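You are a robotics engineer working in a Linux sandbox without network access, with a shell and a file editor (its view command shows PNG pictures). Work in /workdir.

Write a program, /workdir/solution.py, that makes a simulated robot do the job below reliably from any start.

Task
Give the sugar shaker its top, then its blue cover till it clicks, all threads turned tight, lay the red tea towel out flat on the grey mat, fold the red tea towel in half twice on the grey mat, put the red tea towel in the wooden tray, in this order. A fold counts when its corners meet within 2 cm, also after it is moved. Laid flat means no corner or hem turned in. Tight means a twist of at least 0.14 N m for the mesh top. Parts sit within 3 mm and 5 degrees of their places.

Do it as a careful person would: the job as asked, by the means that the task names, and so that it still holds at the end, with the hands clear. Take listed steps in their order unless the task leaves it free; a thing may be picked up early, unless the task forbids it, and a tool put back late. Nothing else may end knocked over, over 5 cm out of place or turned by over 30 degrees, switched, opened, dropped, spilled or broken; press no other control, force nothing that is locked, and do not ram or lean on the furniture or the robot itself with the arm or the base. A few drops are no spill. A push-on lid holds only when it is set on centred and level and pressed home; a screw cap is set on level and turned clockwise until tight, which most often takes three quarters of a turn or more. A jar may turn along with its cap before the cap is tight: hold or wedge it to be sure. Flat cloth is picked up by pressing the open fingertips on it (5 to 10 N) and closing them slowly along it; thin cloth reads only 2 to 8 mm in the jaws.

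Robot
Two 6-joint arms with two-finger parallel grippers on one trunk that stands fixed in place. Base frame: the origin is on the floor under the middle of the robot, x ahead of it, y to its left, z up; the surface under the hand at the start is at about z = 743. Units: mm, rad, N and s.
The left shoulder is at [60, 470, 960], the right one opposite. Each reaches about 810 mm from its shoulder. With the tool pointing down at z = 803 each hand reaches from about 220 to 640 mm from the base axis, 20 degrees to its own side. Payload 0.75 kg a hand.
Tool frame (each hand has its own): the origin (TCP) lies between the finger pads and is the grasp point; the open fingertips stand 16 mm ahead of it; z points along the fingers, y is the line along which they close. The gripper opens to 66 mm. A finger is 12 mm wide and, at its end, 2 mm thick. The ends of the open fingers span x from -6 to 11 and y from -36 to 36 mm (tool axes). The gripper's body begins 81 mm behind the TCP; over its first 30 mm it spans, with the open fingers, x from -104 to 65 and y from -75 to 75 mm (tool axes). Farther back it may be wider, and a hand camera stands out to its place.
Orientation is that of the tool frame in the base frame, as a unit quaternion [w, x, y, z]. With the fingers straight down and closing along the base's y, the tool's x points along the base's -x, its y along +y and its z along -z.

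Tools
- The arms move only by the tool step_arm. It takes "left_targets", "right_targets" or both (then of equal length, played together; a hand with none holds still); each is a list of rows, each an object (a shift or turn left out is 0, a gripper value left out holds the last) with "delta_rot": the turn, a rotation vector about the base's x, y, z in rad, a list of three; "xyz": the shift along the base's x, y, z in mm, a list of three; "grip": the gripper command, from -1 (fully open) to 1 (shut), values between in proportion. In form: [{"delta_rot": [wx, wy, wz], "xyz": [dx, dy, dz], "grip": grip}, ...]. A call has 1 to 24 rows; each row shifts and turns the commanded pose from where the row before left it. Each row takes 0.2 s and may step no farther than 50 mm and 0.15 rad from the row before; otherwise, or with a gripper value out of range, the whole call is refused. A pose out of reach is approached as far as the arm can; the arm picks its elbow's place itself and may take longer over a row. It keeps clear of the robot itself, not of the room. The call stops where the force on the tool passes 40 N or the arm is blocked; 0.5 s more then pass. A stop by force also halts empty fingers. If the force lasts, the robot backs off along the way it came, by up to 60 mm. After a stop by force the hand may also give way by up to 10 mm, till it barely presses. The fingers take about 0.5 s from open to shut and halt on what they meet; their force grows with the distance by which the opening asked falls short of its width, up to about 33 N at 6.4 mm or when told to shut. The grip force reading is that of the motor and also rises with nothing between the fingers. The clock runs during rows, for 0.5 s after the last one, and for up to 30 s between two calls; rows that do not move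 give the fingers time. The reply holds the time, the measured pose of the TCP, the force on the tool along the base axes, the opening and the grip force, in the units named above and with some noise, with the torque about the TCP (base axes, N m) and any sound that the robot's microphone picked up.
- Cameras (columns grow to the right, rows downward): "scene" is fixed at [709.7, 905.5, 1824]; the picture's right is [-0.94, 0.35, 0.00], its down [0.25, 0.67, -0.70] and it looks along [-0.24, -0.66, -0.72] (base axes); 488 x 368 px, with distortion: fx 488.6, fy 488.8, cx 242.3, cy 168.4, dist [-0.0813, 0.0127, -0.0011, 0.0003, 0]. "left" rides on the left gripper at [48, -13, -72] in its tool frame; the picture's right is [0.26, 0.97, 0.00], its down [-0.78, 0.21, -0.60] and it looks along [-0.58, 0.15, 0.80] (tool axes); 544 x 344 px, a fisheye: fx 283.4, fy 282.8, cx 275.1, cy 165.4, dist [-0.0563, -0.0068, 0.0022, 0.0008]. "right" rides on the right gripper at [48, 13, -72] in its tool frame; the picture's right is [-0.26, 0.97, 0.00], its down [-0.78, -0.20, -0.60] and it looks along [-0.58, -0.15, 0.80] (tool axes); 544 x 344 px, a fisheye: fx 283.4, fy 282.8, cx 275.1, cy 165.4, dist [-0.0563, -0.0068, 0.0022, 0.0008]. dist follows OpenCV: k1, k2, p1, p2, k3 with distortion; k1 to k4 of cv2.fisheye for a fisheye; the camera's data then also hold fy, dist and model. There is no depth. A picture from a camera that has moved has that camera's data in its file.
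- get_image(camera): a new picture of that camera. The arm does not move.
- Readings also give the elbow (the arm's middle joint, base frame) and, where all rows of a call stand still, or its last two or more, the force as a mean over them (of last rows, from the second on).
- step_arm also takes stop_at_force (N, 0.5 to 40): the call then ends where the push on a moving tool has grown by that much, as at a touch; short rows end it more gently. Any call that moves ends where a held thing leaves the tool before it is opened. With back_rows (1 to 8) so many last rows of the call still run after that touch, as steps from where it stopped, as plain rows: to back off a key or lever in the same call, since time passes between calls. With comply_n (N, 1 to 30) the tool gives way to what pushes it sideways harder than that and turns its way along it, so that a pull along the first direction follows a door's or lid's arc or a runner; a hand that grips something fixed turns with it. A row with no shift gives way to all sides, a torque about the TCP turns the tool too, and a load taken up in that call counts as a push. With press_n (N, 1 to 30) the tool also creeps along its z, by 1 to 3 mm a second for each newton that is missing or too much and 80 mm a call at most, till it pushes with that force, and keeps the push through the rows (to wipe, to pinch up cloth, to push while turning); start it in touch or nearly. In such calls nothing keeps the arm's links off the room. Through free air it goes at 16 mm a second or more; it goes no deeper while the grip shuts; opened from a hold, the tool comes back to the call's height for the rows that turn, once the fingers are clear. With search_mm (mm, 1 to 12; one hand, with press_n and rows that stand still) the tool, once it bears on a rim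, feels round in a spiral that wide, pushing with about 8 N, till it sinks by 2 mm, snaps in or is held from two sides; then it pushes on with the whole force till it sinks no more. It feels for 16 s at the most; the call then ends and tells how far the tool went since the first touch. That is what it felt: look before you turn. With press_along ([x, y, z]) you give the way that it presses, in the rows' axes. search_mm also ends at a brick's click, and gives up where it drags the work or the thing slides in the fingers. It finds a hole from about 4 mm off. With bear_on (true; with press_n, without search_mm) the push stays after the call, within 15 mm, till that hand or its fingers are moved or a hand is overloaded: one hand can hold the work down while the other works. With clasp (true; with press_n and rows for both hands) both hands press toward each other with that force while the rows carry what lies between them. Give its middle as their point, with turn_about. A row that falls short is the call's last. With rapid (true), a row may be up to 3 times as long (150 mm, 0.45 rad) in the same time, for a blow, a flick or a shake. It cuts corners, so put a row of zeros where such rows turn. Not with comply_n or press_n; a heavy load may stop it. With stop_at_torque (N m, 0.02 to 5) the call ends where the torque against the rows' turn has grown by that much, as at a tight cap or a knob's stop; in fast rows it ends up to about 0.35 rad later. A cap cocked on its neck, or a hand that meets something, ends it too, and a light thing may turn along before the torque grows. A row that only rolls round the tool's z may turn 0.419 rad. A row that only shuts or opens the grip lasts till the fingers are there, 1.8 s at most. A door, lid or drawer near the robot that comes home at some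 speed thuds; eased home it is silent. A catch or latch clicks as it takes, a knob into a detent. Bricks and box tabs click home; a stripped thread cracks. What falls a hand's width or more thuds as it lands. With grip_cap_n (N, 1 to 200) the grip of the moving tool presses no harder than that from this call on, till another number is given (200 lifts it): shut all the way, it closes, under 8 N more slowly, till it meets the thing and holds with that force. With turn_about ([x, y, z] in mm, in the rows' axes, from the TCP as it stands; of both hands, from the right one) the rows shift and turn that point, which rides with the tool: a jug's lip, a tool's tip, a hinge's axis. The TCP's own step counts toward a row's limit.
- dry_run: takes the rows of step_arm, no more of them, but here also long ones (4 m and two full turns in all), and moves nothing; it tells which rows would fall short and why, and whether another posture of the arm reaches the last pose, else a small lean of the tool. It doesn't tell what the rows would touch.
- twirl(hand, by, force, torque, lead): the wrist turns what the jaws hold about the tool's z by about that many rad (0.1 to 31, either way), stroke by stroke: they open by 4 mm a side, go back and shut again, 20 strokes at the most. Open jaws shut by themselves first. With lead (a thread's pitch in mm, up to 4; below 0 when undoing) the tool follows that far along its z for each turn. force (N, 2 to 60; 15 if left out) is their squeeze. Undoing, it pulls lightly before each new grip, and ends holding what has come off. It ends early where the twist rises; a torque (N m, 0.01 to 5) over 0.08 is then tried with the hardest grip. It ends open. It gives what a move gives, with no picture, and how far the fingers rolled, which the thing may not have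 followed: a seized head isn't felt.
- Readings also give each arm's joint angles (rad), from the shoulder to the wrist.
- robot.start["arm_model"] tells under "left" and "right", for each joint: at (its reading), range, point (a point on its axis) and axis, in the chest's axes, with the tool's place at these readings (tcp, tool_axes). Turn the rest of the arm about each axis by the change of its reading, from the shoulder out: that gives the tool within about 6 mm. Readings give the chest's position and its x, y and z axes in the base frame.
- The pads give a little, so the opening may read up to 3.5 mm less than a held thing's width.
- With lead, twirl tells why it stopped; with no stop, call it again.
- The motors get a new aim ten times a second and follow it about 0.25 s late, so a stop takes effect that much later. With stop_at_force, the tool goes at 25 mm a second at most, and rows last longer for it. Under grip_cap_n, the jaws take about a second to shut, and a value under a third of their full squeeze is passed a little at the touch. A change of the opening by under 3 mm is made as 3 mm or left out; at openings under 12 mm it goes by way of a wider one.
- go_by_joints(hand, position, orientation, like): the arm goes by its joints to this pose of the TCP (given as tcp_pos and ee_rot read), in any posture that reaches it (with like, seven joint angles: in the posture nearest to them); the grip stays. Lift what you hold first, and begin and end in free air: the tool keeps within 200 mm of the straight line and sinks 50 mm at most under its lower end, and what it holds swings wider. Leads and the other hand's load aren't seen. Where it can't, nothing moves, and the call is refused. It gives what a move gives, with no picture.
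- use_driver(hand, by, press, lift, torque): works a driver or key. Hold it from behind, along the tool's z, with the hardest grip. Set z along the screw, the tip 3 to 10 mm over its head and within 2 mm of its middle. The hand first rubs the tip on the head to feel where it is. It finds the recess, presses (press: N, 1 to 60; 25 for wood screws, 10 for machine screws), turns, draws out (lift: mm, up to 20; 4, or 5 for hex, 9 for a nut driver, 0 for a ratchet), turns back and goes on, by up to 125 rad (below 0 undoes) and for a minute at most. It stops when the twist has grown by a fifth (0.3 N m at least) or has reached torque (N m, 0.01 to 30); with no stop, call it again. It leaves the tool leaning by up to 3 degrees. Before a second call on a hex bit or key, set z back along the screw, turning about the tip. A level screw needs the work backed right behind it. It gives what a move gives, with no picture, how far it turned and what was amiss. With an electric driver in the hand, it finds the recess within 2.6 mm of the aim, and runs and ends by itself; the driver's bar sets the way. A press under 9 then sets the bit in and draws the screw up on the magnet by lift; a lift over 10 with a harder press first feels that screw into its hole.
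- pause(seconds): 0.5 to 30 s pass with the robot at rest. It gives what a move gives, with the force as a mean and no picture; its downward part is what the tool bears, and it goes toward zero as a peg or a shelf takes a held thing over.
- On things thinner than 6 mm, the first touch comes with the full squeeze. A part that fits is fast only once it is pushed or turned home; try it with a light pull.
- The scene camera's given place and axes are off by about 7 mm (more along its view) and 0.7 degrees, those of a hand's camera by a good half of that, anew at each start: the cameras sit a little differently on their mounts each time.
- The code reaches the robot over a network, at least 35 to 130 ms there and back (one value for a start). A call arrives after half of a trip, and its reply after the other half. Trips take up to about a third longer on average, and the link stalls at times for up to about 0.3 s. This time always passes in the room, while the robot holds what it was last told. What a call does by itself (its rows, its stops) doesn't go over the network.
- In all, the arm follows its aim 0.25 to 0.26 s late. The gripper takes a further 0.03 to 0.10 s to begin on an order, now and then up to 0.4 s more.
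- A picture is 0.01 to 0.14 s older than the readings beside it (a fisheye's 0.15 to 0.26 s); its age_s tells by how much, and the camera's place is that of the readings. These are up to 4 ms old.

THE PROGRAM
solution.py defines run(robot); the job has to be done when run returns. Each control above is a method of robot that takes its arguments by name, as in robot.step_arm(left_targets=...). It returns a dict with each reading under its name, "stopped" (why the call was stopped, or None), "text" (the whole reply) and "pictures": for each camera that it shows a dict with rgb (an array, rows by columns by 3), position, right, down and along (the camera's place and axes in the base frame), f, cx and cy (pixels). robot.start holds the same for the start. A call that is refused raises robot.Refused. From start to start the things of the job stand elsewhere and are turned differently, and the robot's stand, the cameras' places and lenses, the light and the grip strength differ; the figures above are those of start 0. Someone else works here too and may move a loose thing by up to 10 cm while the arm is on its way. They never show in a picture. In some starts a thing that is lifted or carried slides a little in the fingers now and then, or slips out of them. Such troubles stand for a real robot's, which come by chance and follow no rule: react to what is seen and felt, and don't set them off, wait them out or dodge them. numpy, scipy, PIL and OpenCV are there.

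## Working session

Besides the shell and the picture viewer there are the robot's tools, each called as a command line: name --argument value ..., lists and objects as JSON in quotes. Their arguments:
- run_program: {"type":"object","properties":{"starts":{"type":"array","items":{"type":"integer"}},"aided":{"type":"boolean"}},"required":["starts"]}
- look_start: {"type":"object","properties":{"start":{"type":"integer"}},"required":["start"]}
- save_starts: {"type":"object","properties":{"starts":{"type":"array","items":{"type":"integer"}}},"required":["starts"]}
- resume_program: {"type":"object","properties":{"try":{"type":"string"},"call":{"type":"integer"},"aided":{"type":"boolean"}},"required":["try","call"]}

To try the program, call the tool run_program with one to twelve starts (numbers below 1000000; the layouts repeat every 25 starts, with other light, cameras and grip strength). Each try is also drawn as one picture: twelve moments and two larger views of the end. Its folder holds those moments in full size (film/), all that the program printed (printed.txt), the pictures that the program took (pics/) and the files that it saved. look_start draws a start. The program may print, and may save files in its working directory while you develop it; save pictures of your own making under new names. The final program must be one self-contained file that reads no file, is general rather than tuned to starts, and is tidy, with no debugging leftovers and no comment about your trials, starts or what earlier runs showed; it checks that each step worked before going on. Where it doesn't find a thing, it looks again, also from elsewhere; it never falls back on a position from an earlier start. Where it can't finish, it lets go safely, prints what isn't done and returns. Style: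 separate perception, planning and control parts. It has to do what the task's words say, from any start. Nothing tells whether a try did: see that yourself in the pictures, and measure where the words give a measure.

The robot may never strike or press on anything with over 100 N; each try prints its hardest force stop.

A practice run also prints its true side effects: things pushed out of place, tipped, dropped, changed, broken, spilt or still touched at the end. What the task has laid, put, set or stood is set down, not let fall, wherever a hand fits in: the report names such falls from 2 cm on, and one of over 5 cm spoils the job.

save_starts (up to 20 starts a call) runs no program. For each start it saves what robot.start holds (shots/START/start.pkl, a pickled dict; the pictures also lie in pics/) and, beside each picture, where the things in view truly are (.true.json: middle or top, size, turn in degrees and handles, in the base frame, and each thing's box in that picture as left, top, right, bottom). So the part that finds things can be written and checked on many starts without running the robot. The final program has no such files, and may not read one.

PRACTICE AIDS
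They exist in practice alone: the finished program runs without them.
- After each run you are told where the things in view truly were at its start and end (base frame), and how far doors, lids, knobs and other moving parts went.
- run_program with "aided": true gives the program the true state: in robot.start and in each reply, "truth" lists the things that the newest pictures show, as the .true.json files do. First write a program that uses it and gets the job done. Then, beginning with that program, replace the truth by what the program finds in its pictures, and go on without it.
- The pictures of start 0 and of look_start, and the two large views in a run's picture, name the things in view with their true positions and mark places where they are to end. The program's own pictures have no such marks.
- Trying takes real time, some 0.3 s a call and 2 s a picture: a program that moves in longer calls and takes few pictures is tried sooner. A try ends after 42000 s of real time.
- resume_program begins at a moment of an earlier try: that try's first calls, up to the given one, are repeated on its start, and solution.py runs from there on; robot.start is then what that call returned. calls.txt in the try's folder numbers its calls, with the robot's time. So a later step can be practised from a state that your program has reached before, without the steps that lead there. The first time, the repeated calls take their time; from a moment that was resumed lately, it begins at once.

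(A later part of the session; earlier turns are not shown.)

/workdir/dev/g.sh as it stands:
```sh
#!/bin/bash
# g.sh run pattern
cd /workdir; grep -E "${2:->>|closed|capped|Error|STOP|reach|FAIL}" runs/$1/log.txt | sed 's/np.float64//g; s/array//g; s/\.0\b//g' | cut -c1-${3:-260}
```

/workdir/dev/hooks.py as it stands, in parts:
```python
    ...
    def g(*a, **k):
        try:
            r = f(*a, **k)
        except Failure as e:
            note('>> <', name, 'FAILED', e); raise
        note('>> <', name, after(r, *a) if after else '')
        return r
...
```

run_program --starts '[0,1,2,3,4,5,6,7,8,11,13,14]' --aided true

```text
start 0: the program ran to its end; ended at 480 s after 297 calls; force stops 0; side effects: red towel is still touched; picture: runs/041_start0/film.png
truly, at the start (base frame, mm): shaker can middle [610.0, -385.0, 781.0], turned -101.0 degrees; mesh top middle [704.0, -457.0, 750.0], turned -82.0 degrees; blue cover middle [725.0, 241.0, 746.0], turned -55.0 degrees; red tea towel middle [428.0, 341.0, 762.0], its own corners [[390.0, 315.0, 742.0], [424.0, 227.0, 741.0], [496.0, 242.0, 770.0], [512.0, 443.0, 741.0]], 26% lying open; grey mat top [443.0, -60.0, 743.0], turned -90.0 degrees; linen tray top [399.0, -454.0, 745.0], turned -86.0 degrees; wooden tray middle [399.0, -454.0, 752.0], turned -86.0 degrees
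truly, at the end (base frame, mm): shaker can middle [610.0, -385.0, 781.0], turned -101.0 degrees; mesh top middle [704.0, -457.0, 750.0], turned -82.0 degrees; blue cover middle [725.0, 241.0, 746.0], turned -55.0 degrees; red tea towel middle [428.0, -36.0, 745.0], its own corners [[562.0, 167.0, 744.0], [288.0, 160.0, 744.0], [310.0, -250.0, 743.0], [575.0, -229.0, 748.0]], 93% lying open; grey mat top [443.0, -60.0, 743.0], turned -90.0 degrees; linen tray top [399.0, -454.0, 745.0], turned -86.0 degrees; wooden tray middle [399.0, -454.0, 752.0], turned -86.0 degrees
EXC KeyboardInterrupt('time')

start 1: the program ran to its end; ended at 480 s after 283 calls; force stops 0; side effects: red towel is still touched; picture: runs/041_start1/film.png
truly, at the start (base frame, mm): shaker can middle [684.0, -273.0, 781.0], turned -67.0 degrees; mesh top middle [651.0, -395.0, 750.0], turned -125.0 degrees; blue cover middle [712.0, 243.0, 746.0], turned -71.0 degrees; red tea towel middle [428.0, 441.0, 762.0], its own corners [[390.0, 416.0, 742.0], [424.0, 328.0, 741.0], [496.0, 342.0, 770.0], [512.0, 543.0, 741.0]], 26% lying open; grey mat top [443.0, 40.0, 743.0], turned -90.0 degrees; linen tray top [411.0, -356.0, 745.0], turned -89.0 degrees; tea towel middle [68.0, 1048.0, 913.0], its own corners [[-46.0, 881.0, 911.0], [-41.0, 883.0, 913.0], [-43.0, 890.0, 914.0], [-42.0, 894.0, 916.0]], 26% lying open; wooden tray middle [411.0, -356.0, 752.0], turned -89.0 degrees
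truly, at the end (base frame, mm): shaker can middle [684.0, -273.0, 781.0], turned -67.0 degrees; mesh top middle [651.0, -395.0, 750.0], turned -125.0 degrees; blue cover middle [712.0, 243.0, 746.0], turned -71.0 degrees; red tea towel middle [385.0, -20.0, 1168.0], its own corners [[358.0, -8.0, 1042.0], [423.0, -82.0, 1145.0], [455.0, -49.0, 1078.0], [345.0, 11.0, 1008.0]], 14% lying open; grey mat top [443.0, 40.0, 743.0], turned -90.0 degrees; linen tray top [411.0, -356.0, 745.0], turned -89.0 degrees; wooden tray middle [411.0, -356.0, 752.0], turned -89.0 degrees
EXC KeyboardInterrupt('time')

start 2: the program ran to its end; ended at 482 s after 286 calls; force stops 0; side effects: red towel is still touched; picture: runs/041_start2/film.png
truly, at the start (base frame, mm): shaker can middle [715.0, -313.0, 781.0], turned -80.0 degrees; mesh top middle [632.0, -450.0, 750.0], turned -73.0 degrees; blue cover middle [704.0, 202.0, 746.0], turned -128.0 degrees; red tea towel middle [428.0, 341.0, 762.0], its own corners [[390.0, 315.0, 742.0], [424.0, 227.0, 741.0], [496.0, 242.0, 770.0], [512.0, 443.0, 741.0]], 26% lying open; grey mat top [443.0, -60.0, 743.0], turned -90.0 degrees; linen tray top [414.0, -475.0, 745.0], turned -89.0 degrees; wooden tray middle [414.0, -475.0, 752.0], turned -89.0 degrees; tea towel middle [68.0, 948.0, 913.0], its own corners [[-46.0, 781.0, 911.0], [-41.0, 783.0, 913.0], [-42.0, 790.0, 914.0], [-42.0, 794.0, 916.0]], 26% lying open
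truly, at the end (base frame, mm): shaker can middle [715.0, -313.0, 781.0], turned -80.0 degrees; mesh top middle [632.0, -450.0, 750.0], turned -73.0 degrees; blue cover middle [704.0, 202.0, 746.0], turned -128.0 degrees; red tea towel middle [397.0, -6.0, 1049.0], its own corners [[391.0, -6.0, 1317.0], [403.0, -2.0, 1062.0], [448.0, -41.0, 818.0], [335.0, -41.0, 916.0]], 11% lying open; grey mat top [443.0, -60.0, 743.0], turned -90.0 degrees; linen tray top [414.0, -475.0, 745.0], turned -89.0 degrees; wooden tray middle [414.0, -475.0, 752.0], turned -89.0 degrees
EXC KeyboardInterrupt('time')

start 3: the program ran to its end; ended at 327 s after 202 calls; force stops 0; side effects: none; picture: runs/041_start3/film.png
truly, at the start (base frame, mm): shaker can middle [628.0, -389.0, 781.0], turned -90.0 degrees; mesh top middle [660.0, -480.0, 750.0], turned -121.0 degrees; blue cover middle [703.0, 241.0, 746.0], turned -70.0 degrees; red tea towel middle [428.0, 341.0, 762.0], its own corners [[390.0, 315.0, 742.0], [424.0, 227.0, 741.0], [496.0, 242.0, 770.0], [512.0, 443.0, 741.0]], 26% lying open; grey mat top [443.0, -60.0, 743.0], turned -90.0 degrees; linen tray top [422.0, -446.0, 745.0], turned -89.0 degrees; tea towel middle [68.0, 948.0, 913.0], its own corners [[-46.0, 781.0, 911.0], [-41.0, 783.0, 913.0], [-42.0, 790.0, 914.0], [-42.0, 794.0, 916.0]], 26% lying open; wooden tray middle [422.0, -446.0, 752.0], turned -89.0 degrees
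truly, at the end (base frame, mm): shaker can middle [628.0, -389.0, 781.0], turned -90.0 degrees; mesh top middle [660.0, -480.0, 750.0], turned -121.0 degrees; blue cover middle [703.0, 241.0, 746.0], turned -70.0 degrees; red tea towel middle [434.0, -52.0, 746.0], its own corners [[558.0, -264.0, 744.0], [280.0, -211.0, 748.0], [280.0, 111.0, 744.0], [548.0, 137.0, 744.0]], 88% lying open; grey mat top [443.0, -60.0, 743.0], turned -90.0 degrees; linen tray top [422.0, -446.0, 745.0], turned -89.0 degrees; wooden tray middle [422.0, -446.0, 752.0], turned -89.0 degrees
EXC Failure('the fingers closed without the towel')

start 4: the program ran to its end; ended at 480 s after 288 calls; force stops 0; side effects: red towel is still touched; picture: runs/041_start4/film.png
truly, at the start (base frame, mm): shaker can middle [657.0, -384.0, 781.0], turned -100.0 degrees; mesh top middle [618.0, -460.0, 750.0], turned -96.0 degrees; blue cover middle [580.0, 264.0, 746.0], turned -94.0 degrees; red tea towel middle [428.0, 341.0, 762.0], its own corners [[390.0, 315.0, 742.0], [424.0, 227.0, 741.0], [496.0, 242.0, 770.0], [512.0, 443.0, 741.0]], 26% lying open; grey mat top [443.0, -60.0, 743.0], turned -90.0 degrees; linen tray top [414.0, -473.0, 745.0], turned -92.0 degrees; wooden tray middle [414.0, -473.0, 752.0], turned -92.0 degrees
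truly, at the end (base frame, mm): shaker can middle [657.0, -384.0, 781.0], turned -100.0 degrees; mesh top middle [618.0, -460.0, 750.0], turned -96.0 degrees; blue cover middle [580.0, 264.0, 746.0], turned -94.0 degrees; red tea towel middle [370.0, -33.0, 747.0], its own corners [[427.0, 150.0, 744.0], [399.0, 131.0, 747.0], [426.0, -221.0, 744.0], [428.0, -221.0, 749.0]], 45% lying open; grey mat top [443.0, -60.0, 743.0], turned -90.0 degrees; linen tray top [414.0, -473.0, 745.0], turned -92.0 degrees; wooden tray middle [414.0, -473.0, 752.0], turned -92.0 degrees
EXC KeyboardInterrupt('time')

start 5: the program ran to its end; ended at 482 s after 286 calls; force stops 0; side effects: red towel is still touched; picture: runs/041_start5/film.png
truly, at the start (base frame, mm): shaker can middle [658.0, -365.0, 781.0], turned -97.0 degrees; mesh top middle [626.0, -483.0, 750.0], turned -113.0 degrees; blue cover middle [661.0, 194.0, 746.0], turned -85.0 degrees; red tea towel middle [428.0, 341.0, 762.0], its own corners [[390.0, 316.0, 742.0], [424.0, 228.0, 741.0], [496.0, 242.0, 770.0], [512.0, 443.0, 741.0]], 26% lying open; grey mat top [443.0, -60.0, 743.0], turned -90.0 degrees; linen tray top [414.0, -457.0, 745.0], turned -94.0 degrees; tea towel middle [68.0, 948.0, 913.0], its own corners [[-46.0, 781.0, 911.0], [-41.0, 783.0, 913.0], [-42.0, 790.0, 914.0], [-42.0, 794.0, 916.0]], 26% lying open; wooden tray middle [414.0, -457.0, 752.0], turned -94.0 degrees
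truly, at the end (base frame, mm): shaker can middle [658.0, -365.0, 781.0], turned -97.0 degrees; mesh top middle [626.0, -483.0, 750.0], turned -113.0 degrees; blue cover middle [661.0, 194.0, 746.0], turned -85.0 degrees; red tea towel middle [412.0, 4.0, 1188.0], its own corners [[372.0, 0.0, 1123.0], [356.0, 9.0, 1080.0], [392.0, -2.0, 1044.0], [421.0, 52.0, 1115.0]], 14% lying open; grey mat top [443.0, -60.0, 743.0], turned -90.0 degrees; linen tray top [414.0, -457.0, 745.0], turned -94.0 degrees
EXC KeyboardInterrupt('time')

start 6: the program ran to its end; ended at 482 s after 279 calls; force stops 0; side effects: red towel is still touched; picture: runs/041_start6/film.png
truly, at the start (base frame, mm): shaker can middle [650.0, -357.0, 781.0], turned -68.0 degrees; mesh top middle [637.0, -458.0, 750.0], turned -71.0 degrees; blue cover middle [563.0, 267.0, 746.0], turned -122.0 degrees; red tea towel middle [428.0, 341.0, 762.0], its own corners [[390.0, 315.0, 742.0], [424.0, 227.0, 741.0], [496.0, 242.0, 770.0], [512.0, 443.0, 741.0]], 26% lying open; grey mat top [443.0, -60.0, 743.0], turned -90.0 degrees; linen tray top [409.0, -456.0, 745.0], turned -93.0 degrees; wooden tray middle [409.0, -456.0, 752.0], turned -93.0 degrees
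truly, at the end (base frame, mm): shaker can middle [650.0, -357.0, 781.0], turned -68.0 degrees; mesh top middle [637.0, -458.0, 750.0], turned -71.0 degrees; blue cover middle [563.0, 267.0, 746.0], turned -122.0 degrees; red tea towel middle [397.0, 20.0, 1064.0], its own corners [[390.0, 8.0, 1329.0], [368.0, -23.0, 1053.0], [334.0, 39.0, 831.0], [411.0, 103.0, 935.0]], 10% lying open; grey mat top [443.0, -60.0, 743.0], turned -90.0 degrees; linen tray top [409.0, -456.0, 745.0], turned -93.0 degrees; wooden tray middle [409.0, -456.0, 752.0], turned -93.0 degrees
EXC KeyboardInterrupt('time')

start 7: the program ran to its end; ended at 483 s after 301 calls; force stops 0; side effects: red towel is still touched; picture: runs/041_start7/film.png
truly, at the start (base frame, mm): shaker can middle [717.0, -346.0, 781.0], turned -123.0 degrees; mesh top middle [654.0, -431.0, 750.0], turned -84.0 degrees; blue cover middle [570.0, 299.0, 746.0], turned -76.0 degrees; red tea towel middle [428.0, 341.0, 762.0], its own corners [[390.0, 315.0, 742.0], [424.0, 227.0, 741.0], [496.0, 242.0, 770.0], [512.0, 443.0, 741.0]], 26% lying open; grey mat top [443.0, -60.0, 743.0], turned -90.0 degrees; linen tray top [402.0, -469.0, 745.0], turned -86.0 degrees; wooden tray middle [402.0, -469.0, 752.0], turned -86.0 degrees
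truly, at the end (base frame, mm): shaker can middle [717.0, -346.0, 781.0], turned -123.0 degrees; mesh top middle [654.0, -431.0, 750.0], turned -84.0 degrees; blue cover middle [570.0, 299.0, 746.0], turned -76.0 degrees; red tea towel middle [392.0, 6.0, 1169.0], its own corners [[377.0, -54.0, 969.0], [370.0, 42.0, 1027.0], [375.0, 22.0, 1195.0], [383.0, 18.0, 1109.0]], 13% lying open; grey mat top [443.0, -60.0, 743.0], turned -90.0 degrees; linen tray top [402.0, -469.0, 745.0], turned -86.0 degrees
EXC KeyboardInterrupt('time')

start 8: the program ran to its end; ended at 482 s after 281 calls; force stops 0; side effects: red towel is still touched; picture: runs/041_start8/film.png
truly, at the start (base frame, mm): shaker can middle [701.0, -293.0, 781.0], turned -64.0 degrees; mesh top middle [611.0, -383.0, 750.0], turned -90.0 degrees; blue cover middle [599.0, 270.0, 746.0], turned -71.0 degrees; red tea towel middle [428.0, 341.0, 762.0], its own corners [[390.0, 316.0, 742.0], [424.0, 228.0, 741.0], [496.0, 242.0, 770.0], [512.0, 443.0, 741.0]], 26% lying open; grey mat top [443.0, -60.0, 743.0], turned -90.0 degrees; linen tray top [403.0, -449.0, 745.0], turned -90.0 degrees; tea towel middle [68.0, 948.0, 913.0], its own corners [[-46.0, 781.0, 911.0], [-41.0, 783.0, 913.0], [-42.0, 790.0, 914.0], [-42.0, 794.0, 916.0]], 26% lying open; wooden tray middle [403.0, -449.0, 752.0], turned -90.0 degrees
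truly, at the end (base frame, mm): shaker can middle [701.0, -293.0, 781.0], turned -64.0 degrees; mesh top middle [611.0, -383.0, 750.0], turned -90.0 degrees; blue cover middle [599.0, 270.0, 746.0], turned -71.0 degrees; red tea towel middle [392.0, 13.0, 1052.0], its own corners [[377.0, 8.0, 1317.0], [418.0, 4.0, 1053.0], [339.0, 27.0, 818.0], [452.0, 64.0, 925.0]], 9% lying open; grey mat top [443.0, -60.0, 743.0], turned -90.0 degrees; linen tray top [403.0, -449.0, 745.0], turned -90.0 degrees; wooden tray middle [403.0, -449.0, 752.0], turned -90.0 degrees
EXC KeyboardInterrupt('time')

start 11: the program ran to its end; ended at 481 s after 306 calls; force stops 0; side effects: red towel is still touched; picture: runs/041_start11/film.png
truly, at the start (base frame, mm): shaker can middle [625.0, -351.0, 781.0], turned -95.0 degrees; mesh top middle [605.0, -514.0, 750.0], turned -123.0 degrees; blue cover middle [568.0, 251.0, 746.0], turned -97.0 degrees; red tea towel middle [428.0, 341.0, 762.0], its own corners [[390.0, 315.0, 742.0], [424.0, 227.0, 741.0], [496.0, 242.0, 770.0], [512.0, 443.0, 741.0]], 26% lying open; grey mat top [443.0, -60.0, 743.0], turned -90.0 degrees; linen tray top [408.0, -452.0, 745.0], turned -91.0 degrees; tea towel middle [68.0, 948.0, 913.0], its own corners [[-46.0, 781.0, 911.0], [-41.0, 783.0, 913.0], [-42.0, 790.0, 914.0], [-42.0, 794.0, 916.0]], 26% lying open; wooden tray middle [408.0, -452.0, 752.0], turned -91.0 degrees
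truly, at the end (base frame, mm): shaker can middle [625.0, -351.0, 781.0], turned -95.0 degrees; mesh top middle [605.0, -514.0, 750.0], turned -123.0 degrees; blue cover middle [568.0, 251.0, 746.0], turned -97.0 degrees; red tea towel middle [336.0, -2.0, 749.0], its own corners [[278.0, 235.0, 787.0], [470.0, 78.0, 752.0], [284.0, -247.0, 780.0], [495.0, -93.0, 749.0]], 59% lying open; grey mat top [443.0, -60.0, 743.0], turned -90.0 degrees; linen tray top [411.0, -452.0, 745.0], turned -91.0 degrees; wooden tray middle [411.0, -452.0, 752.0], turned -91.0 degrees
EXC KeyboardInterrupt('time')

start 13: the program ran to its end; ended at 481 s after 291 calls; force stops 0; side effects: red towel is still touched; picture: runs/041_start13/film.png
truly, at the start (base frame, mm): shaker can middle [654.0, -432.0, 781.0], turned -89.0 degrees; mesh top middle [772.0, -417.0, 750.0], turned -102.0 degrees; blue cover middle [660.0, 257.0, 746.0], turned -61.0 degrees; red tea towel middle [478.0, 291.0, 762.0], its own corners [[440.0, 265.0, 742.0], [474.0, 177.0, 741.0], [546.0, 192.0, 770.0], [562.0, 393.0, 741.0]], 26% lying open; grey mat top [493.0, -110.0, 743.0], turned -90.0 degrees; linen tray top [463.0, -532.0, 745.0], turned -91.0 degrees; wooden tray middle [463.0, -532.0, 752.0], turned -91.0 degrees
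truly, at the end (base frame, mm): shaker can middle [654.0, -432.0, 781.0], turned -89.0 degrees; mesh top middle [772.0, -417.0, 750.0], turned -102.0 degrees; blue cover middle [660.0, 257.0, 746.0], turned -61.0 degrees; red tea towel middle [466.0, -85.0, 745.0], its own corners [[608.0, 108.0, 751.0], [336.0, 121.0, 744.0], [332.0, -292.0, 744.0], [594.0, -253.0, 744.0]], 91% lying open; grey mat top [493.0, -110.0, 743.0], turned -90.0 degrees; linen tray top [463.0, -532.0, 745.0], turned -91.0 degrees; wooden tray middle [463.0, -532.0, 752.0], turned -91.0 degrees
EXC KeyboardInterrupt('time')

start 14: the program ran to its end; ended at 481 s after 288 calls; force stops 0; side effects: red towel is still touched; picture: runs/041_start14/film.png
truly, at the start (base frame, mm): shaker can middle [638.0, -397.0, 781.0], turned -61.0 degrees; mesh top middle [623.0, -489.0, 750.0], turned -87.0 degrees; blue cover middle [679.0, 137.0, 746.0], turned -98.0 degrees; red tea towel middle [428.0, 341.0, 762.0], its own corners [[390.0, 315.0, 742.0], [424.0, 227.0, 741.0], [496.0, 242.0, 770.0], [512.0, 443.0, 741.0]], 26% lying open; grey mat top [443.0, -60.0, 743.0], turned -90.0 degrees; linen tray top [405.0, -459.0, 745.0], turned -96.0 degrees; tea towel middle [68.0, 948.0, 913.0], its own corners [[-46.0, 781.0, 911.0], [-41.0, 783.0, 913.0], [-42.0, 790.0, 914.0], [-42.0, 794.0, 916.0]], 26% lying open; wooden tray middle [405.0, -459.0, 752.0], turned -96.0 degrees
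truly, at the end (base frame, mm): shaker can middle [638.0, -397.0, 781.0], turned -61.0 degrees; mesh top middle [623.0, -489.0, 750.0], turned -87.0 degrees; blue cover middle [679.0, 137.0, 746.0], turned -98.0 degrees; red tea towel middle [373.0, -37.0, 748.0], its own corners [[435.0, -212.0, 745.0], [430.0, -218.0, 744.0], [427.0, 143.0, 745.0], [427.0, 141.0, 747.0]], 43% lying open; grey mat top [443.0, -60.0, 743.0], turned -90.0 degrees; linen tray top [405.0, -459.0, 745.0], turned -96.0 degrees; wooden tray middle [405.0, -459.0, 752.0], turned -96.0 degrees; tea towel middle [68.0, 948.0, 913.0], its own corners [[-46.0, 781.0, 911.0], [-41.0, 783.0, 913.0], [-42.0, 790.0, 914.0], [-42.0, 794.0, 916.0]], 26% lying open
EXC KeyboardInterrupt('time')
```

```bash
cd /workdir; cat > dev/b.sh <<'EOF'
#!/bin/bash
# brief log: b.sh run starts...
r=$1; shift
for s in "$@"; do echo "== $s"; /workdir/dev/g.sh ${r}_start$s '>>|STOP' 600 | grep -vE "note\(|lay_diagonal|flaps|put_towel_down|FAILED" | sed -E 's/>> //; s/< //; s/catch_lowest_corner/catch/; s/aim .*lean \[[^]]*\] //; s/tip\[[^]]*\] //g; s/TRUE \[\[.*\]\] \[/[/; s/step_arm .*STOP:stopped in row [0-9]+/STOP/; s/PRINT Setback: /!! /; s/, /,/g; s/^\[([0-9]+) [0-9]+s\]/\1/' | cut -c1-${W:-130}; done
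EOF
chmod +x dev/b.sh; dev/b.sh 041 0 1 2 3 4 5
```

```text
== 0
39 pinch l:w7 c0@76
58 catch span 312 l:w3.9 c2@66 r:w2 c0@30
80 catch span 470 l:w1.6 c2@33 r:w1.6 c0@29
103 pinch l:w1.6 c2@37 r:w2.3 c1@18
117 SURVEY miss 7 dent 6 [5,2,6,0] [[276,269],[403,410]] [272,407,276,413] top 755 open 0.98 spread 496.7
117 FLAT
125 pinch l:w2.3 c2@121 r:w2 c0@121
134 SURVEY  [2,3,1,5] [[133,137],[406,393]] [3,409,2,407] top 765 open 0.5 spread 409
134 STRIP
144 pinch r:w4.3 c1@210
151 take_strip_middle r:w3.5 c1@192[3,380,2,383] top 778 open 0.46 spread 382.9
153   carried r:w3.5 c1@199 [10,38,21,19] top 982 open 0.07 spread 38
157   carried r:w3.5 c1@187 [14,32,8,20] top 781 open 0.26 spread 32.2
165 SURVEY  [3,8,11,4] [[205,210],[139,122]] [14,33,8,21] top 772 open 0.27 spread 33.2
165 PACKET
179 pinch r:w8.2 c1@172
180 take_crease r:w8.2 c1@172[14,34,14,21] top 779 open 0.25 spread 33.6
183   carried r:w8.2 c2@180 [145,56,89,99] top 987 open 0.13 spread 173.3
187   carried r:w8.2 c2@173 [90,39,93,39] top 792 open 0.26 spread 97.6
196 SURVEY  [4,5,90,90] [[239,211],[88,170]] [87,39,95,39] top 788 open 0.27 spread 97.3
196 !! the folded towel does not lie square
214 pinch r:w1.6 c2@67
234 catch span 354 l:w1.2 c1@19 r:w1.6 c3@139
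256 catch span 471 l:w1.2 c1@17 r:w2 c3@20
277 pinch l:w2 c0@11 r:w2 c3@19
292 SURVEY miss 12 dent 17 [2,1,1,3] [[267,265],[395,409]] [271,412,266,396] top 758 open 0.93 spread 488.1
== 1
39 pinch l:w3.2 c0@72
59 catch span 335 l:w2.8 c2@71 r:w1.6 c0@35
81 catch span 478 l:w1.6 c2@28 r:w1.6 c0@25
114 catch span 475 l:w2 c2@30 r:w1.6 c0@26
149 catch span 474 l:w2 c2@33 r:w1.6 c0@26
183 catch span 467 l:w1.6 c2@29 r:w2 c0@22
204 pinch l:w1.6 c2@29 r:w2.4 c1@17
219 SURVEY miss 6 dent 7 [6,2,2,2] [[269,271],[410,410]] [272,408,271,413] top 755 open 0.97 spread 495.3
219 FLAT
224    . STOP (left hand): the held thing left the tool; the commanded pose is now the measured one
227 pinch l:w2.4 c3@121 r:w2.4 c1@122
236 SURVEY  [5,5,9,6] [[133,139],[408,398]] [36,410,3,411] top 762 open 0.5 spread 413.6
236 STRIP
246 pinch r:w2.4 c0@192
259 !! the fingers did not get both layers of the folded towel
280 pinch l:w2 c1@174
== 2
39 pinch l:w3.8 c0@75
58 catch span 314 l:w3.8 c2@51 r:w2 c0@38
80 catch span 480 l:w1.2 c2@23 r:w2 c0@39
101 pinch l:w1.2 c2@22 r:w1.7 c1@16
116 SURVEY miss 26 dent 17 [2,14,2,3] [[276,245],[389,411]] [248,359,278,413] top 754 open 0.96 spread 491.9
124 pinch l:w2.6 c3@17 r:w2.3 c0@17
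136 SURVEY miss 21 dent 24 [5,31,0,2] [[271,268],[395,397]] [252,379,274,399] top 758 open 0.96 spread 502.2
144 pinch l:w2 c3@20 r:w2.6 c0@19
158 SURVEY miss 28 dent 20 [6,10,1,1] [[275,289],[373,399]] [261,379,280,401] top 760 open 0.95 spread 501.3
166 pinch l:w2.3 c3@21 r:w2 c0@17
179 SURVEY miss 21 dent 18 [4,17,0,1] [[276,286],[384,396]] [264,388,281,399] top 757 open 0.97 spread 501.8
187 pinch l:w2.3 c3@21 r:w2 c0@16
200 SURVEY miss 20 dent 14 [5,18,2,0] [[271,287],[384,410]] [264,389,277,410] top 756 open 0.98 spread 504.9
208 pinch l:w2.3 c3@19 r:w2 c0@17
220 SURVEY miss 24 dent 19 [4,18,2,2] [[275,284],[379,402]] [258,385,280,404] top 757 open 0.97 spread 501.3
228 pinch l:w2.6 c3@19 r:w2.3 c0@17
240 SURVEY miss 20 dent 24 [4,17,1,1] [[272,288],[384,393]] [263,390,277,395] top 757 open 0.97 spread 499.2
240 !! the towel did not come to lie flat
260 pinch r:w2.3 c1@183
279 catch span 242 l:w2 c0@20 r:w2 c1@178
== 3
40 pinch l:w3 c0@77
59 catch span 319 l:w3 c2@87 r:w1.8 c0@23
81 catch span 483 l:w1.8 c2@27 r:w1.5 c0@15
105 pinch l:w2.4 c3@20 r:w1.2 c0@17
120 SURVEY miss 9 dent 8 [17,7,4,5] [[275,269],[400,412]] [271,414,267,397] top 757 open 0.99 spread 498.1
126 !! the fingers closed without the towel
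146    . STOP (right hand): the held thing left the tool; the commanded pose is now the measured one
147 !! the fingers closed without the towel
163 !! the fingers closed without the towel
179 !! the fingers closed without the towel
198 !! the fingers closed without the towel
== 4
39 pinch l:w4.2 c0@78
58 catch span 315 l:w4 c2@91 r:w1.5 c0@26
80 catch span 481 l:w1.8 c2@32 r:w1.3 c0@23
101 pinch l:w1.8 c2@32 r:w2.4 c1@13
116 SURVEY miss 4 dent 8 [7,3,6,5] [[276,278],[407,411]] [280,409,279,413] top 751 open 0.97 spread 499.7
116 FLAT
124 pinch l:w2.4 c3@122 r:w2.6 c0@122
133 SURVEY  [3,5,11,4] [[135,139],[411,395]] [2,413,10,414] top 753 open 0.51 spread 414.1
133 STRIP
143 pinch r:w3.1 c1@209
150 take_strip_middle r:w9.5 c1@189[9,377,11,389] top 774 open 0.46 spread 389
152   carried r:w9.5 c1@188 [62,24,66,114] top 981 open 0.12 spread 114
156   carried r:w8.6 c1@143 [15,59,49,105] top 795 open 0.25 spread 106.8
164 SURVEY  [1,6,100,12] [[221,186],[93,175]] [19,58,49,104] top 793 open 0.26 spread 105.7
164 !! the folded towel does not lie square
182 pinch r:w11 c1@39
201 catch span 306 l:w1.8 c1@26 r:w10.1 c3@141
223 catch span 479 l:w1.8 c1@24 r:w1.8 c3@26
245 pinch l:w2.2 c0@18 r:w1.8 c3@25
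259 SURVEY miss 5 dent 10 [3,6,5,2] [[277,276],[406,408]] [276,411,281,408] top 755 open 0.98 spread 499.8
259 FLAT
269 pinch l:w2.6 c1@115 r:w2.6 c3@122
279 SURVEY  [9,3,4,6] [[140,138],[410,404]] [54,375,6,411] top 760 open 0.51 spread 411.1
279 STRIP
== 5
39 pinch l:w2.9 c0@59
58 catch span 318 l:w2.4 c2@85 r:w1.8 c0@37
80 catch span 466 l:w1.8 c2@26 r:w1.3 c0@24
113 catch span 474 l:w1.8 c2@24 r:w1.3 c0@26
146 catch span 475 l:w1.3 c2@25 r:w1.3 c0@27
167 pinch l:w1.3 c2@22 r:w2 c1@12
182 SURVEY miss 42 dent 49 [1,25,2,4] [[271,249],[350,410]] [245,326,273,410] top 764 open 0.86 spread 474.5
190 pinch l:w2.2 c3@16 r:w2.2 c0@17
202 SURVEY miss 28 dent 21 [3,16,2,3] [[274,270],[376,392]] [236,379,278,392] top 756 open 0.95 spread 490.6
210 pinch l:w2.2 c3@22 r:w2.4 c0@18
223 SURVEY miss 20 dent 17 [1,15,3,2] [[268,277],[385,404]] [257,386,272,403] top 756 open 0.96 spread 497.3
231 pinch l:w2 c3@20 r:w2.2 c0@18
243 SURVEY miss 19 dent 15 [2,14,1,2] [[274,281],[383,410]] [258,386,277,409] top 756 open 0.98 spread 497.8
254 pinch l:w1.5 c3@12 r:w2.2 c0@18
256    . STOP (left hand): the held thing left the tool; the commanded pose is now the measured one
256 !! the towel slipped out of the fingers
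278 pinch r:w2.2 c1@21
```

```bash
cd /workdir; dev/b.sh 041 6 7 8 11 13 14
```

```text
== 6
39 pinch l:w4.2 c0@71
58 catch span 310 l:w3.5 c2@48 r:w1.9 c0@31
80 catch span 473 l:w1.9 c2@54 r:w1.6 c0@29
101 pinch l:w1.9 c2@46 r:w2.2 c1@13
116 SURVEY miss 29 dent 24 [4,1,6,3] [[231,267],[386,408]] [268,389,199,410] top 764 open 0.91 spread 474.1
124 pinch l:w2.6 c3@22 r:w2.2 c0@17
137 SURVEY miss 4 dent 5 [7,1,4,5] [[278,279],[413,405]] [280,416,282,406] top 752 open 0.99 spread 499.8
137 FLAT
145 pinch l:w2.6 c3@124 r:w2.6 c0@119
154 SURVEY  [5,2,13,4] [[133,143],[413,398]] [6,415,4,414] top 755 open 0.51 spread 416.1
154 STRIP
164 pinch r:w3.2 c0@206
178 !! the fingers did not get both layers of the folded towel
196 pinch r:w3.2 c1@172
215 catch span 186 l:w4.2 c0@37 r:w3.2 c2@115
237 catch span 245 l:w3.5 c0@46 r:w1.9 c2@85
260 catch span 337 l:w1.6 c0@29 r:w1.6 c2@156
== 7
39 pinch l:w3.9 c0@77
60 catch span 305 l:w3.6 c2@78 r:w1.8 c0@23
82 catch span 489 l:w1.8 c2@28 r:w1.8 c0@20
103 pinch l:w1.8 c2@28 r:w2.7 c1@20
120 SURVEY miss 14 dent 15 [9,1,8,0] [[256,283],[411,409]] [282,412,265,412] top 762 open 0.97 spread 500.2
128 pinch l:w2.4 c3@24 r:w1.5 c0@14
140 SURVEY miss 19 dent 14 [2,4,3,7] [[278,259],[413,387]] [254,414,282,399] top 763 open 0.97 spread 491
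148 pinch l:w2.1 c2@11 r:w2.4 c1@13
161 SURVEY miss 9 dent 10 [6,3,1,4] [[277,268],[399,406]] [270,399,284,409] top 754 open 0.97 spread 492.9
169 pinch l:w2.1 c3@21 r:w2.4 c0@21
181 SURVEY miss 6 dent 10 [7,2,3,2] [[270,279],[410,409]] [278,412,276,411] top 754 open 0.98 spread 498.7
181 FLAT
186    . STOP (right hand): the held thing left the tool; the commanded pose is now the measured one
189 pinch l:w2.4 c3@121 r:w2.4 c1@121
198 SURVEY  [3,2,14,3] [[130,141],[413,396]] [18,413,6,417] top 761 open 0.51 spread 417
198 STRIP
208 pinch r:w4.2 c1@217
216 take_strip_middle r:w3.3 c1@201[19,389,6,394] top 775 open 0.48 spread 394
218   carried r:w3.3 c1@207 [16,33,16,9] top 987 open 0.09 spread 33.3
222   carried r:w3.3 c1@135 [76,65,22,12] top 792 open 0.25 spread 76
230 SURVEY  [7,6,13,8] [[196,191],[136,143]] [77,66,20,13] top 778 open 0.27 spread 77.3
230 PACKET
243 pinch r:w3.9 c1@119
244 take_crease r:w3.9 c1@119[77,58,34,13] top 779 open 0.25 spread 76.9
247   carried r:w3.6 c2@177 [9,80,64,20] top 990 open 0.08 spread 80.1
251   carried r:w3.6 c2@171 [11,56,65,2] top 797 open 0.27 spread 65.1
260 SURVEY  [12,3,90,9] [[231,203],[121,137]] [11,56,66,2] top 775 open 0.29 spread 65.8
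260 !! the folded towel does not lie square
275    . STOP (right hand): the held thing left the tool; the commanded pose is now the measured one
276 !! the fingers closed without the towel
294 pinch r:w1.8 c2@103
== 8
39 pinch l:w4.2 c0@77
58 catch span 308 l:w3.8 c2@83 r:w1.9 c0@30
80 catch span 470 l:w1.7 c2@33 r:w1.7 c0@28
101 pinch l:w1.7 c2@28 r:w2.5 c1@12
116 SURVEY miss 10 dent 10 [11,0,4,2] [[275,274],[393,411]] [275,397,279,411] top 758 open 0.97 spread 491.6
122 !! the fingers closed without the towel
145 pinch r:w2.1 c1@217
174 catch span 244 l:w1.7 c0@24 r:w2.1 c2@189
196 catch span 475 l:w1.7 c0@25 r:w1.9 c2@20
217 pinch l:w1.5 c0@15 r:w2.1 c3@15
233 SURVEY failed [209,237,283,374] top 773 open 0.69 spread 446.6
233 !! a corner of the towel is not where it was expected
253 pinch r:w2.1 c1@40
272 catch span 237 l:w1.5 c2@25 r:w1.9 c3@186
== 11
39 pinch l:w3.7 c0@58
58 catch span 321 l:w3.1 c2@47 r:w1.5 c0@27
80 catch span 472 l:w2 c2@26 r:w1.3 c0@25
101 pinch l:w2 c2@27 r:w2.4 c1@13
117 SURVEY miss 6 dent 6 [7,3,7,2] [[269,279],[406,408]] [279,408,273,411] top 754 open 0.99 spread 495.2
117 FLAT
125 pinch l:w2.4 c3@117 r:w2.4 c0@122
134 SURVEY  [3,3,7,4] [[130,141],[410,395]] [2,411,3,414] top 752 open 0.51 spread 414
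134 STRIP
144 pinch r:w6.2 c1@214
152 take_strip_middle r:w3.5 c2@200[2,384,2,387] top 775 open 0.47 spread 387
154   carried r:w3.5 c2@204 [12,33,21,6] top 984 open 0.06 spread 33
158   carried r:w3.5 c1@188 [16,28,8,9] top 776 open 0.25 spread 28
166 SURVEY  [7,6,6,16] [[203,189],[131,142]] [16,28,7,9] top 775 open 0.26 spread 28.1
166 PACKET
179 pinch r:w4.2 c1@170
180 take_crease r:w4.2 c1@170[17,28,6,8] top 768 open 0.24 spread 28.2
183   carried r:w3.3 c2@183 [18,46,34,15] top 985 open 0.06 spread 46.4
187   carried r:w3.3 c2@183 [18,38,40,15] top 847 open 0.12 spread 40.1
196 SURVEY  [2,3,90,2] [[215,214],[131,143]] [2,26,38,13] top 769 open 0.27 spread 37.5
196 TRAY
210 pinch r:w3.3 c2@166
211 take_crease r:w3.3 c2@166[2,29,36,30] top 789 open 0.25 spread 35.5
214   carried r:w3.1 c2@179 [14,35,47,62] top 994 open 0.07 spread 61.9
217   carried r:w3.1 c2@176 [5,22,42,59] top 790 open 0.26 spread 59.5
226 SURVEY  [0,6,90,1] [[211,234],[133,144]] [5,23,43,59] top 771 open 0.28 spread 59.2
226 !! the folded towel does not lie square
241    . STOP (right hand): the held thing left the tool; the commanded pose is now the measured one
242 !! the fingers closed without the towel
260 pinch r:w2 c2@86
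280 catch span 355 l:w1.3 c0@33 r:w2 c2@93
302 catch span 470 l:w1.3 c0@23 r:w1.3 c2@30
== 13
41 pinch l:w3.3 c0@61
60 catch span 312 l:w3 c2@71 r:w1.5 c0@31
83 catch span 476 l:w2.1 c2@21 r:w1.5 c0@25
104 pinch l:w1.8 c2@21 r:w2.4 c1@17
121 SURVEY miss 9 dent 11 [6,2,3,3] [[266,271],[410,411]] [271,411,268,414] top 758 open 0.97 spread 497.6
129 pinch l:w2.4 c3@21 r:w1.8 c0@18
142 SURVEY miss 12 dent 10 [2,2,2,6] [[282,262],[409,397]] [267,411,286,397] top 760 open 0.97 spread 497.5
151 pinch l:w2.1 c2@9 r:w2.4 c1@16
166 SURVEY miss 7 dent 10 [5,2,0,2] [[276,275],[404,409]] [278,407,281,410] top 753 open 0.98 spread 501
166 FLAT
174 pinch l:w2.7 c2@124 r:w2.4 c1@121
183 SURVEY  [2,1,13,5] [[136,140],[414,399]] [4,413,6,413] top 754 open 0.51 spread 415
183 STRIP
193 pinch r:w3.6 c1@208
207 !! the fingers did not get both layers of the folded towel
225 pinch r:w2.4 c1@189
244 catch span 287 l:w1.5 c0@17 r:w2.1 c2@144
266 catch span 479 l:w1.5 c0@15 r:w1.8 c2@30
287 pinch l:w1.5 c0@14 r:w1.8 c3@18
== 14
39 pinch l:w3.1 c0@76
58 catch span 338 l:w2.4 c2@66 r:w1.8 c0@27
63 !! the towel slipped out of the fingers
81 pinch r:w2.4 c3@26
100 catch span 256 l:w1 c2@43 r:w2.4 c0@148
122 catch span 462 l:w1 c2@42 r:w2.1 c0@15
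124 !! the towel slipped out of the fingers
145 pinch r:w8.8 c2@27
165 catch span 329 l:w10.1 c3@36 r:w2.1 c1@123
190 catch span 449 l:w9.1 c3@39 r:w1.8 c1@27
211 pinch l:w9.8 c3@35 r:w2.4 c0@16
226 SURVEY miss 7 dent 7 [3,3,2,5] [[280,282],[422,410]] [283,412,281,413] top 751 open 1 spread 501
234 pinch l:w2.4 c2@19 r:w2.4 c1@14
246 SURVEY miss 8 dent 11 [3,3,2,3] [[277,274],[413,404]] [275,406,280,416] top 756 open 0.99 spread 504
246 FLAT
254 pinch l:w2.4 c3@121 r:w2.8 c0@122
263 SURVEY  [2,5,2,5] [[140,141],[413,401]] [4,415,2,413] top 757 open 0.51 spread 415
263 STRIP
273 pinch r:w3.8 c0@206
286 !! the fingers did not get both layers of the folded towel
```

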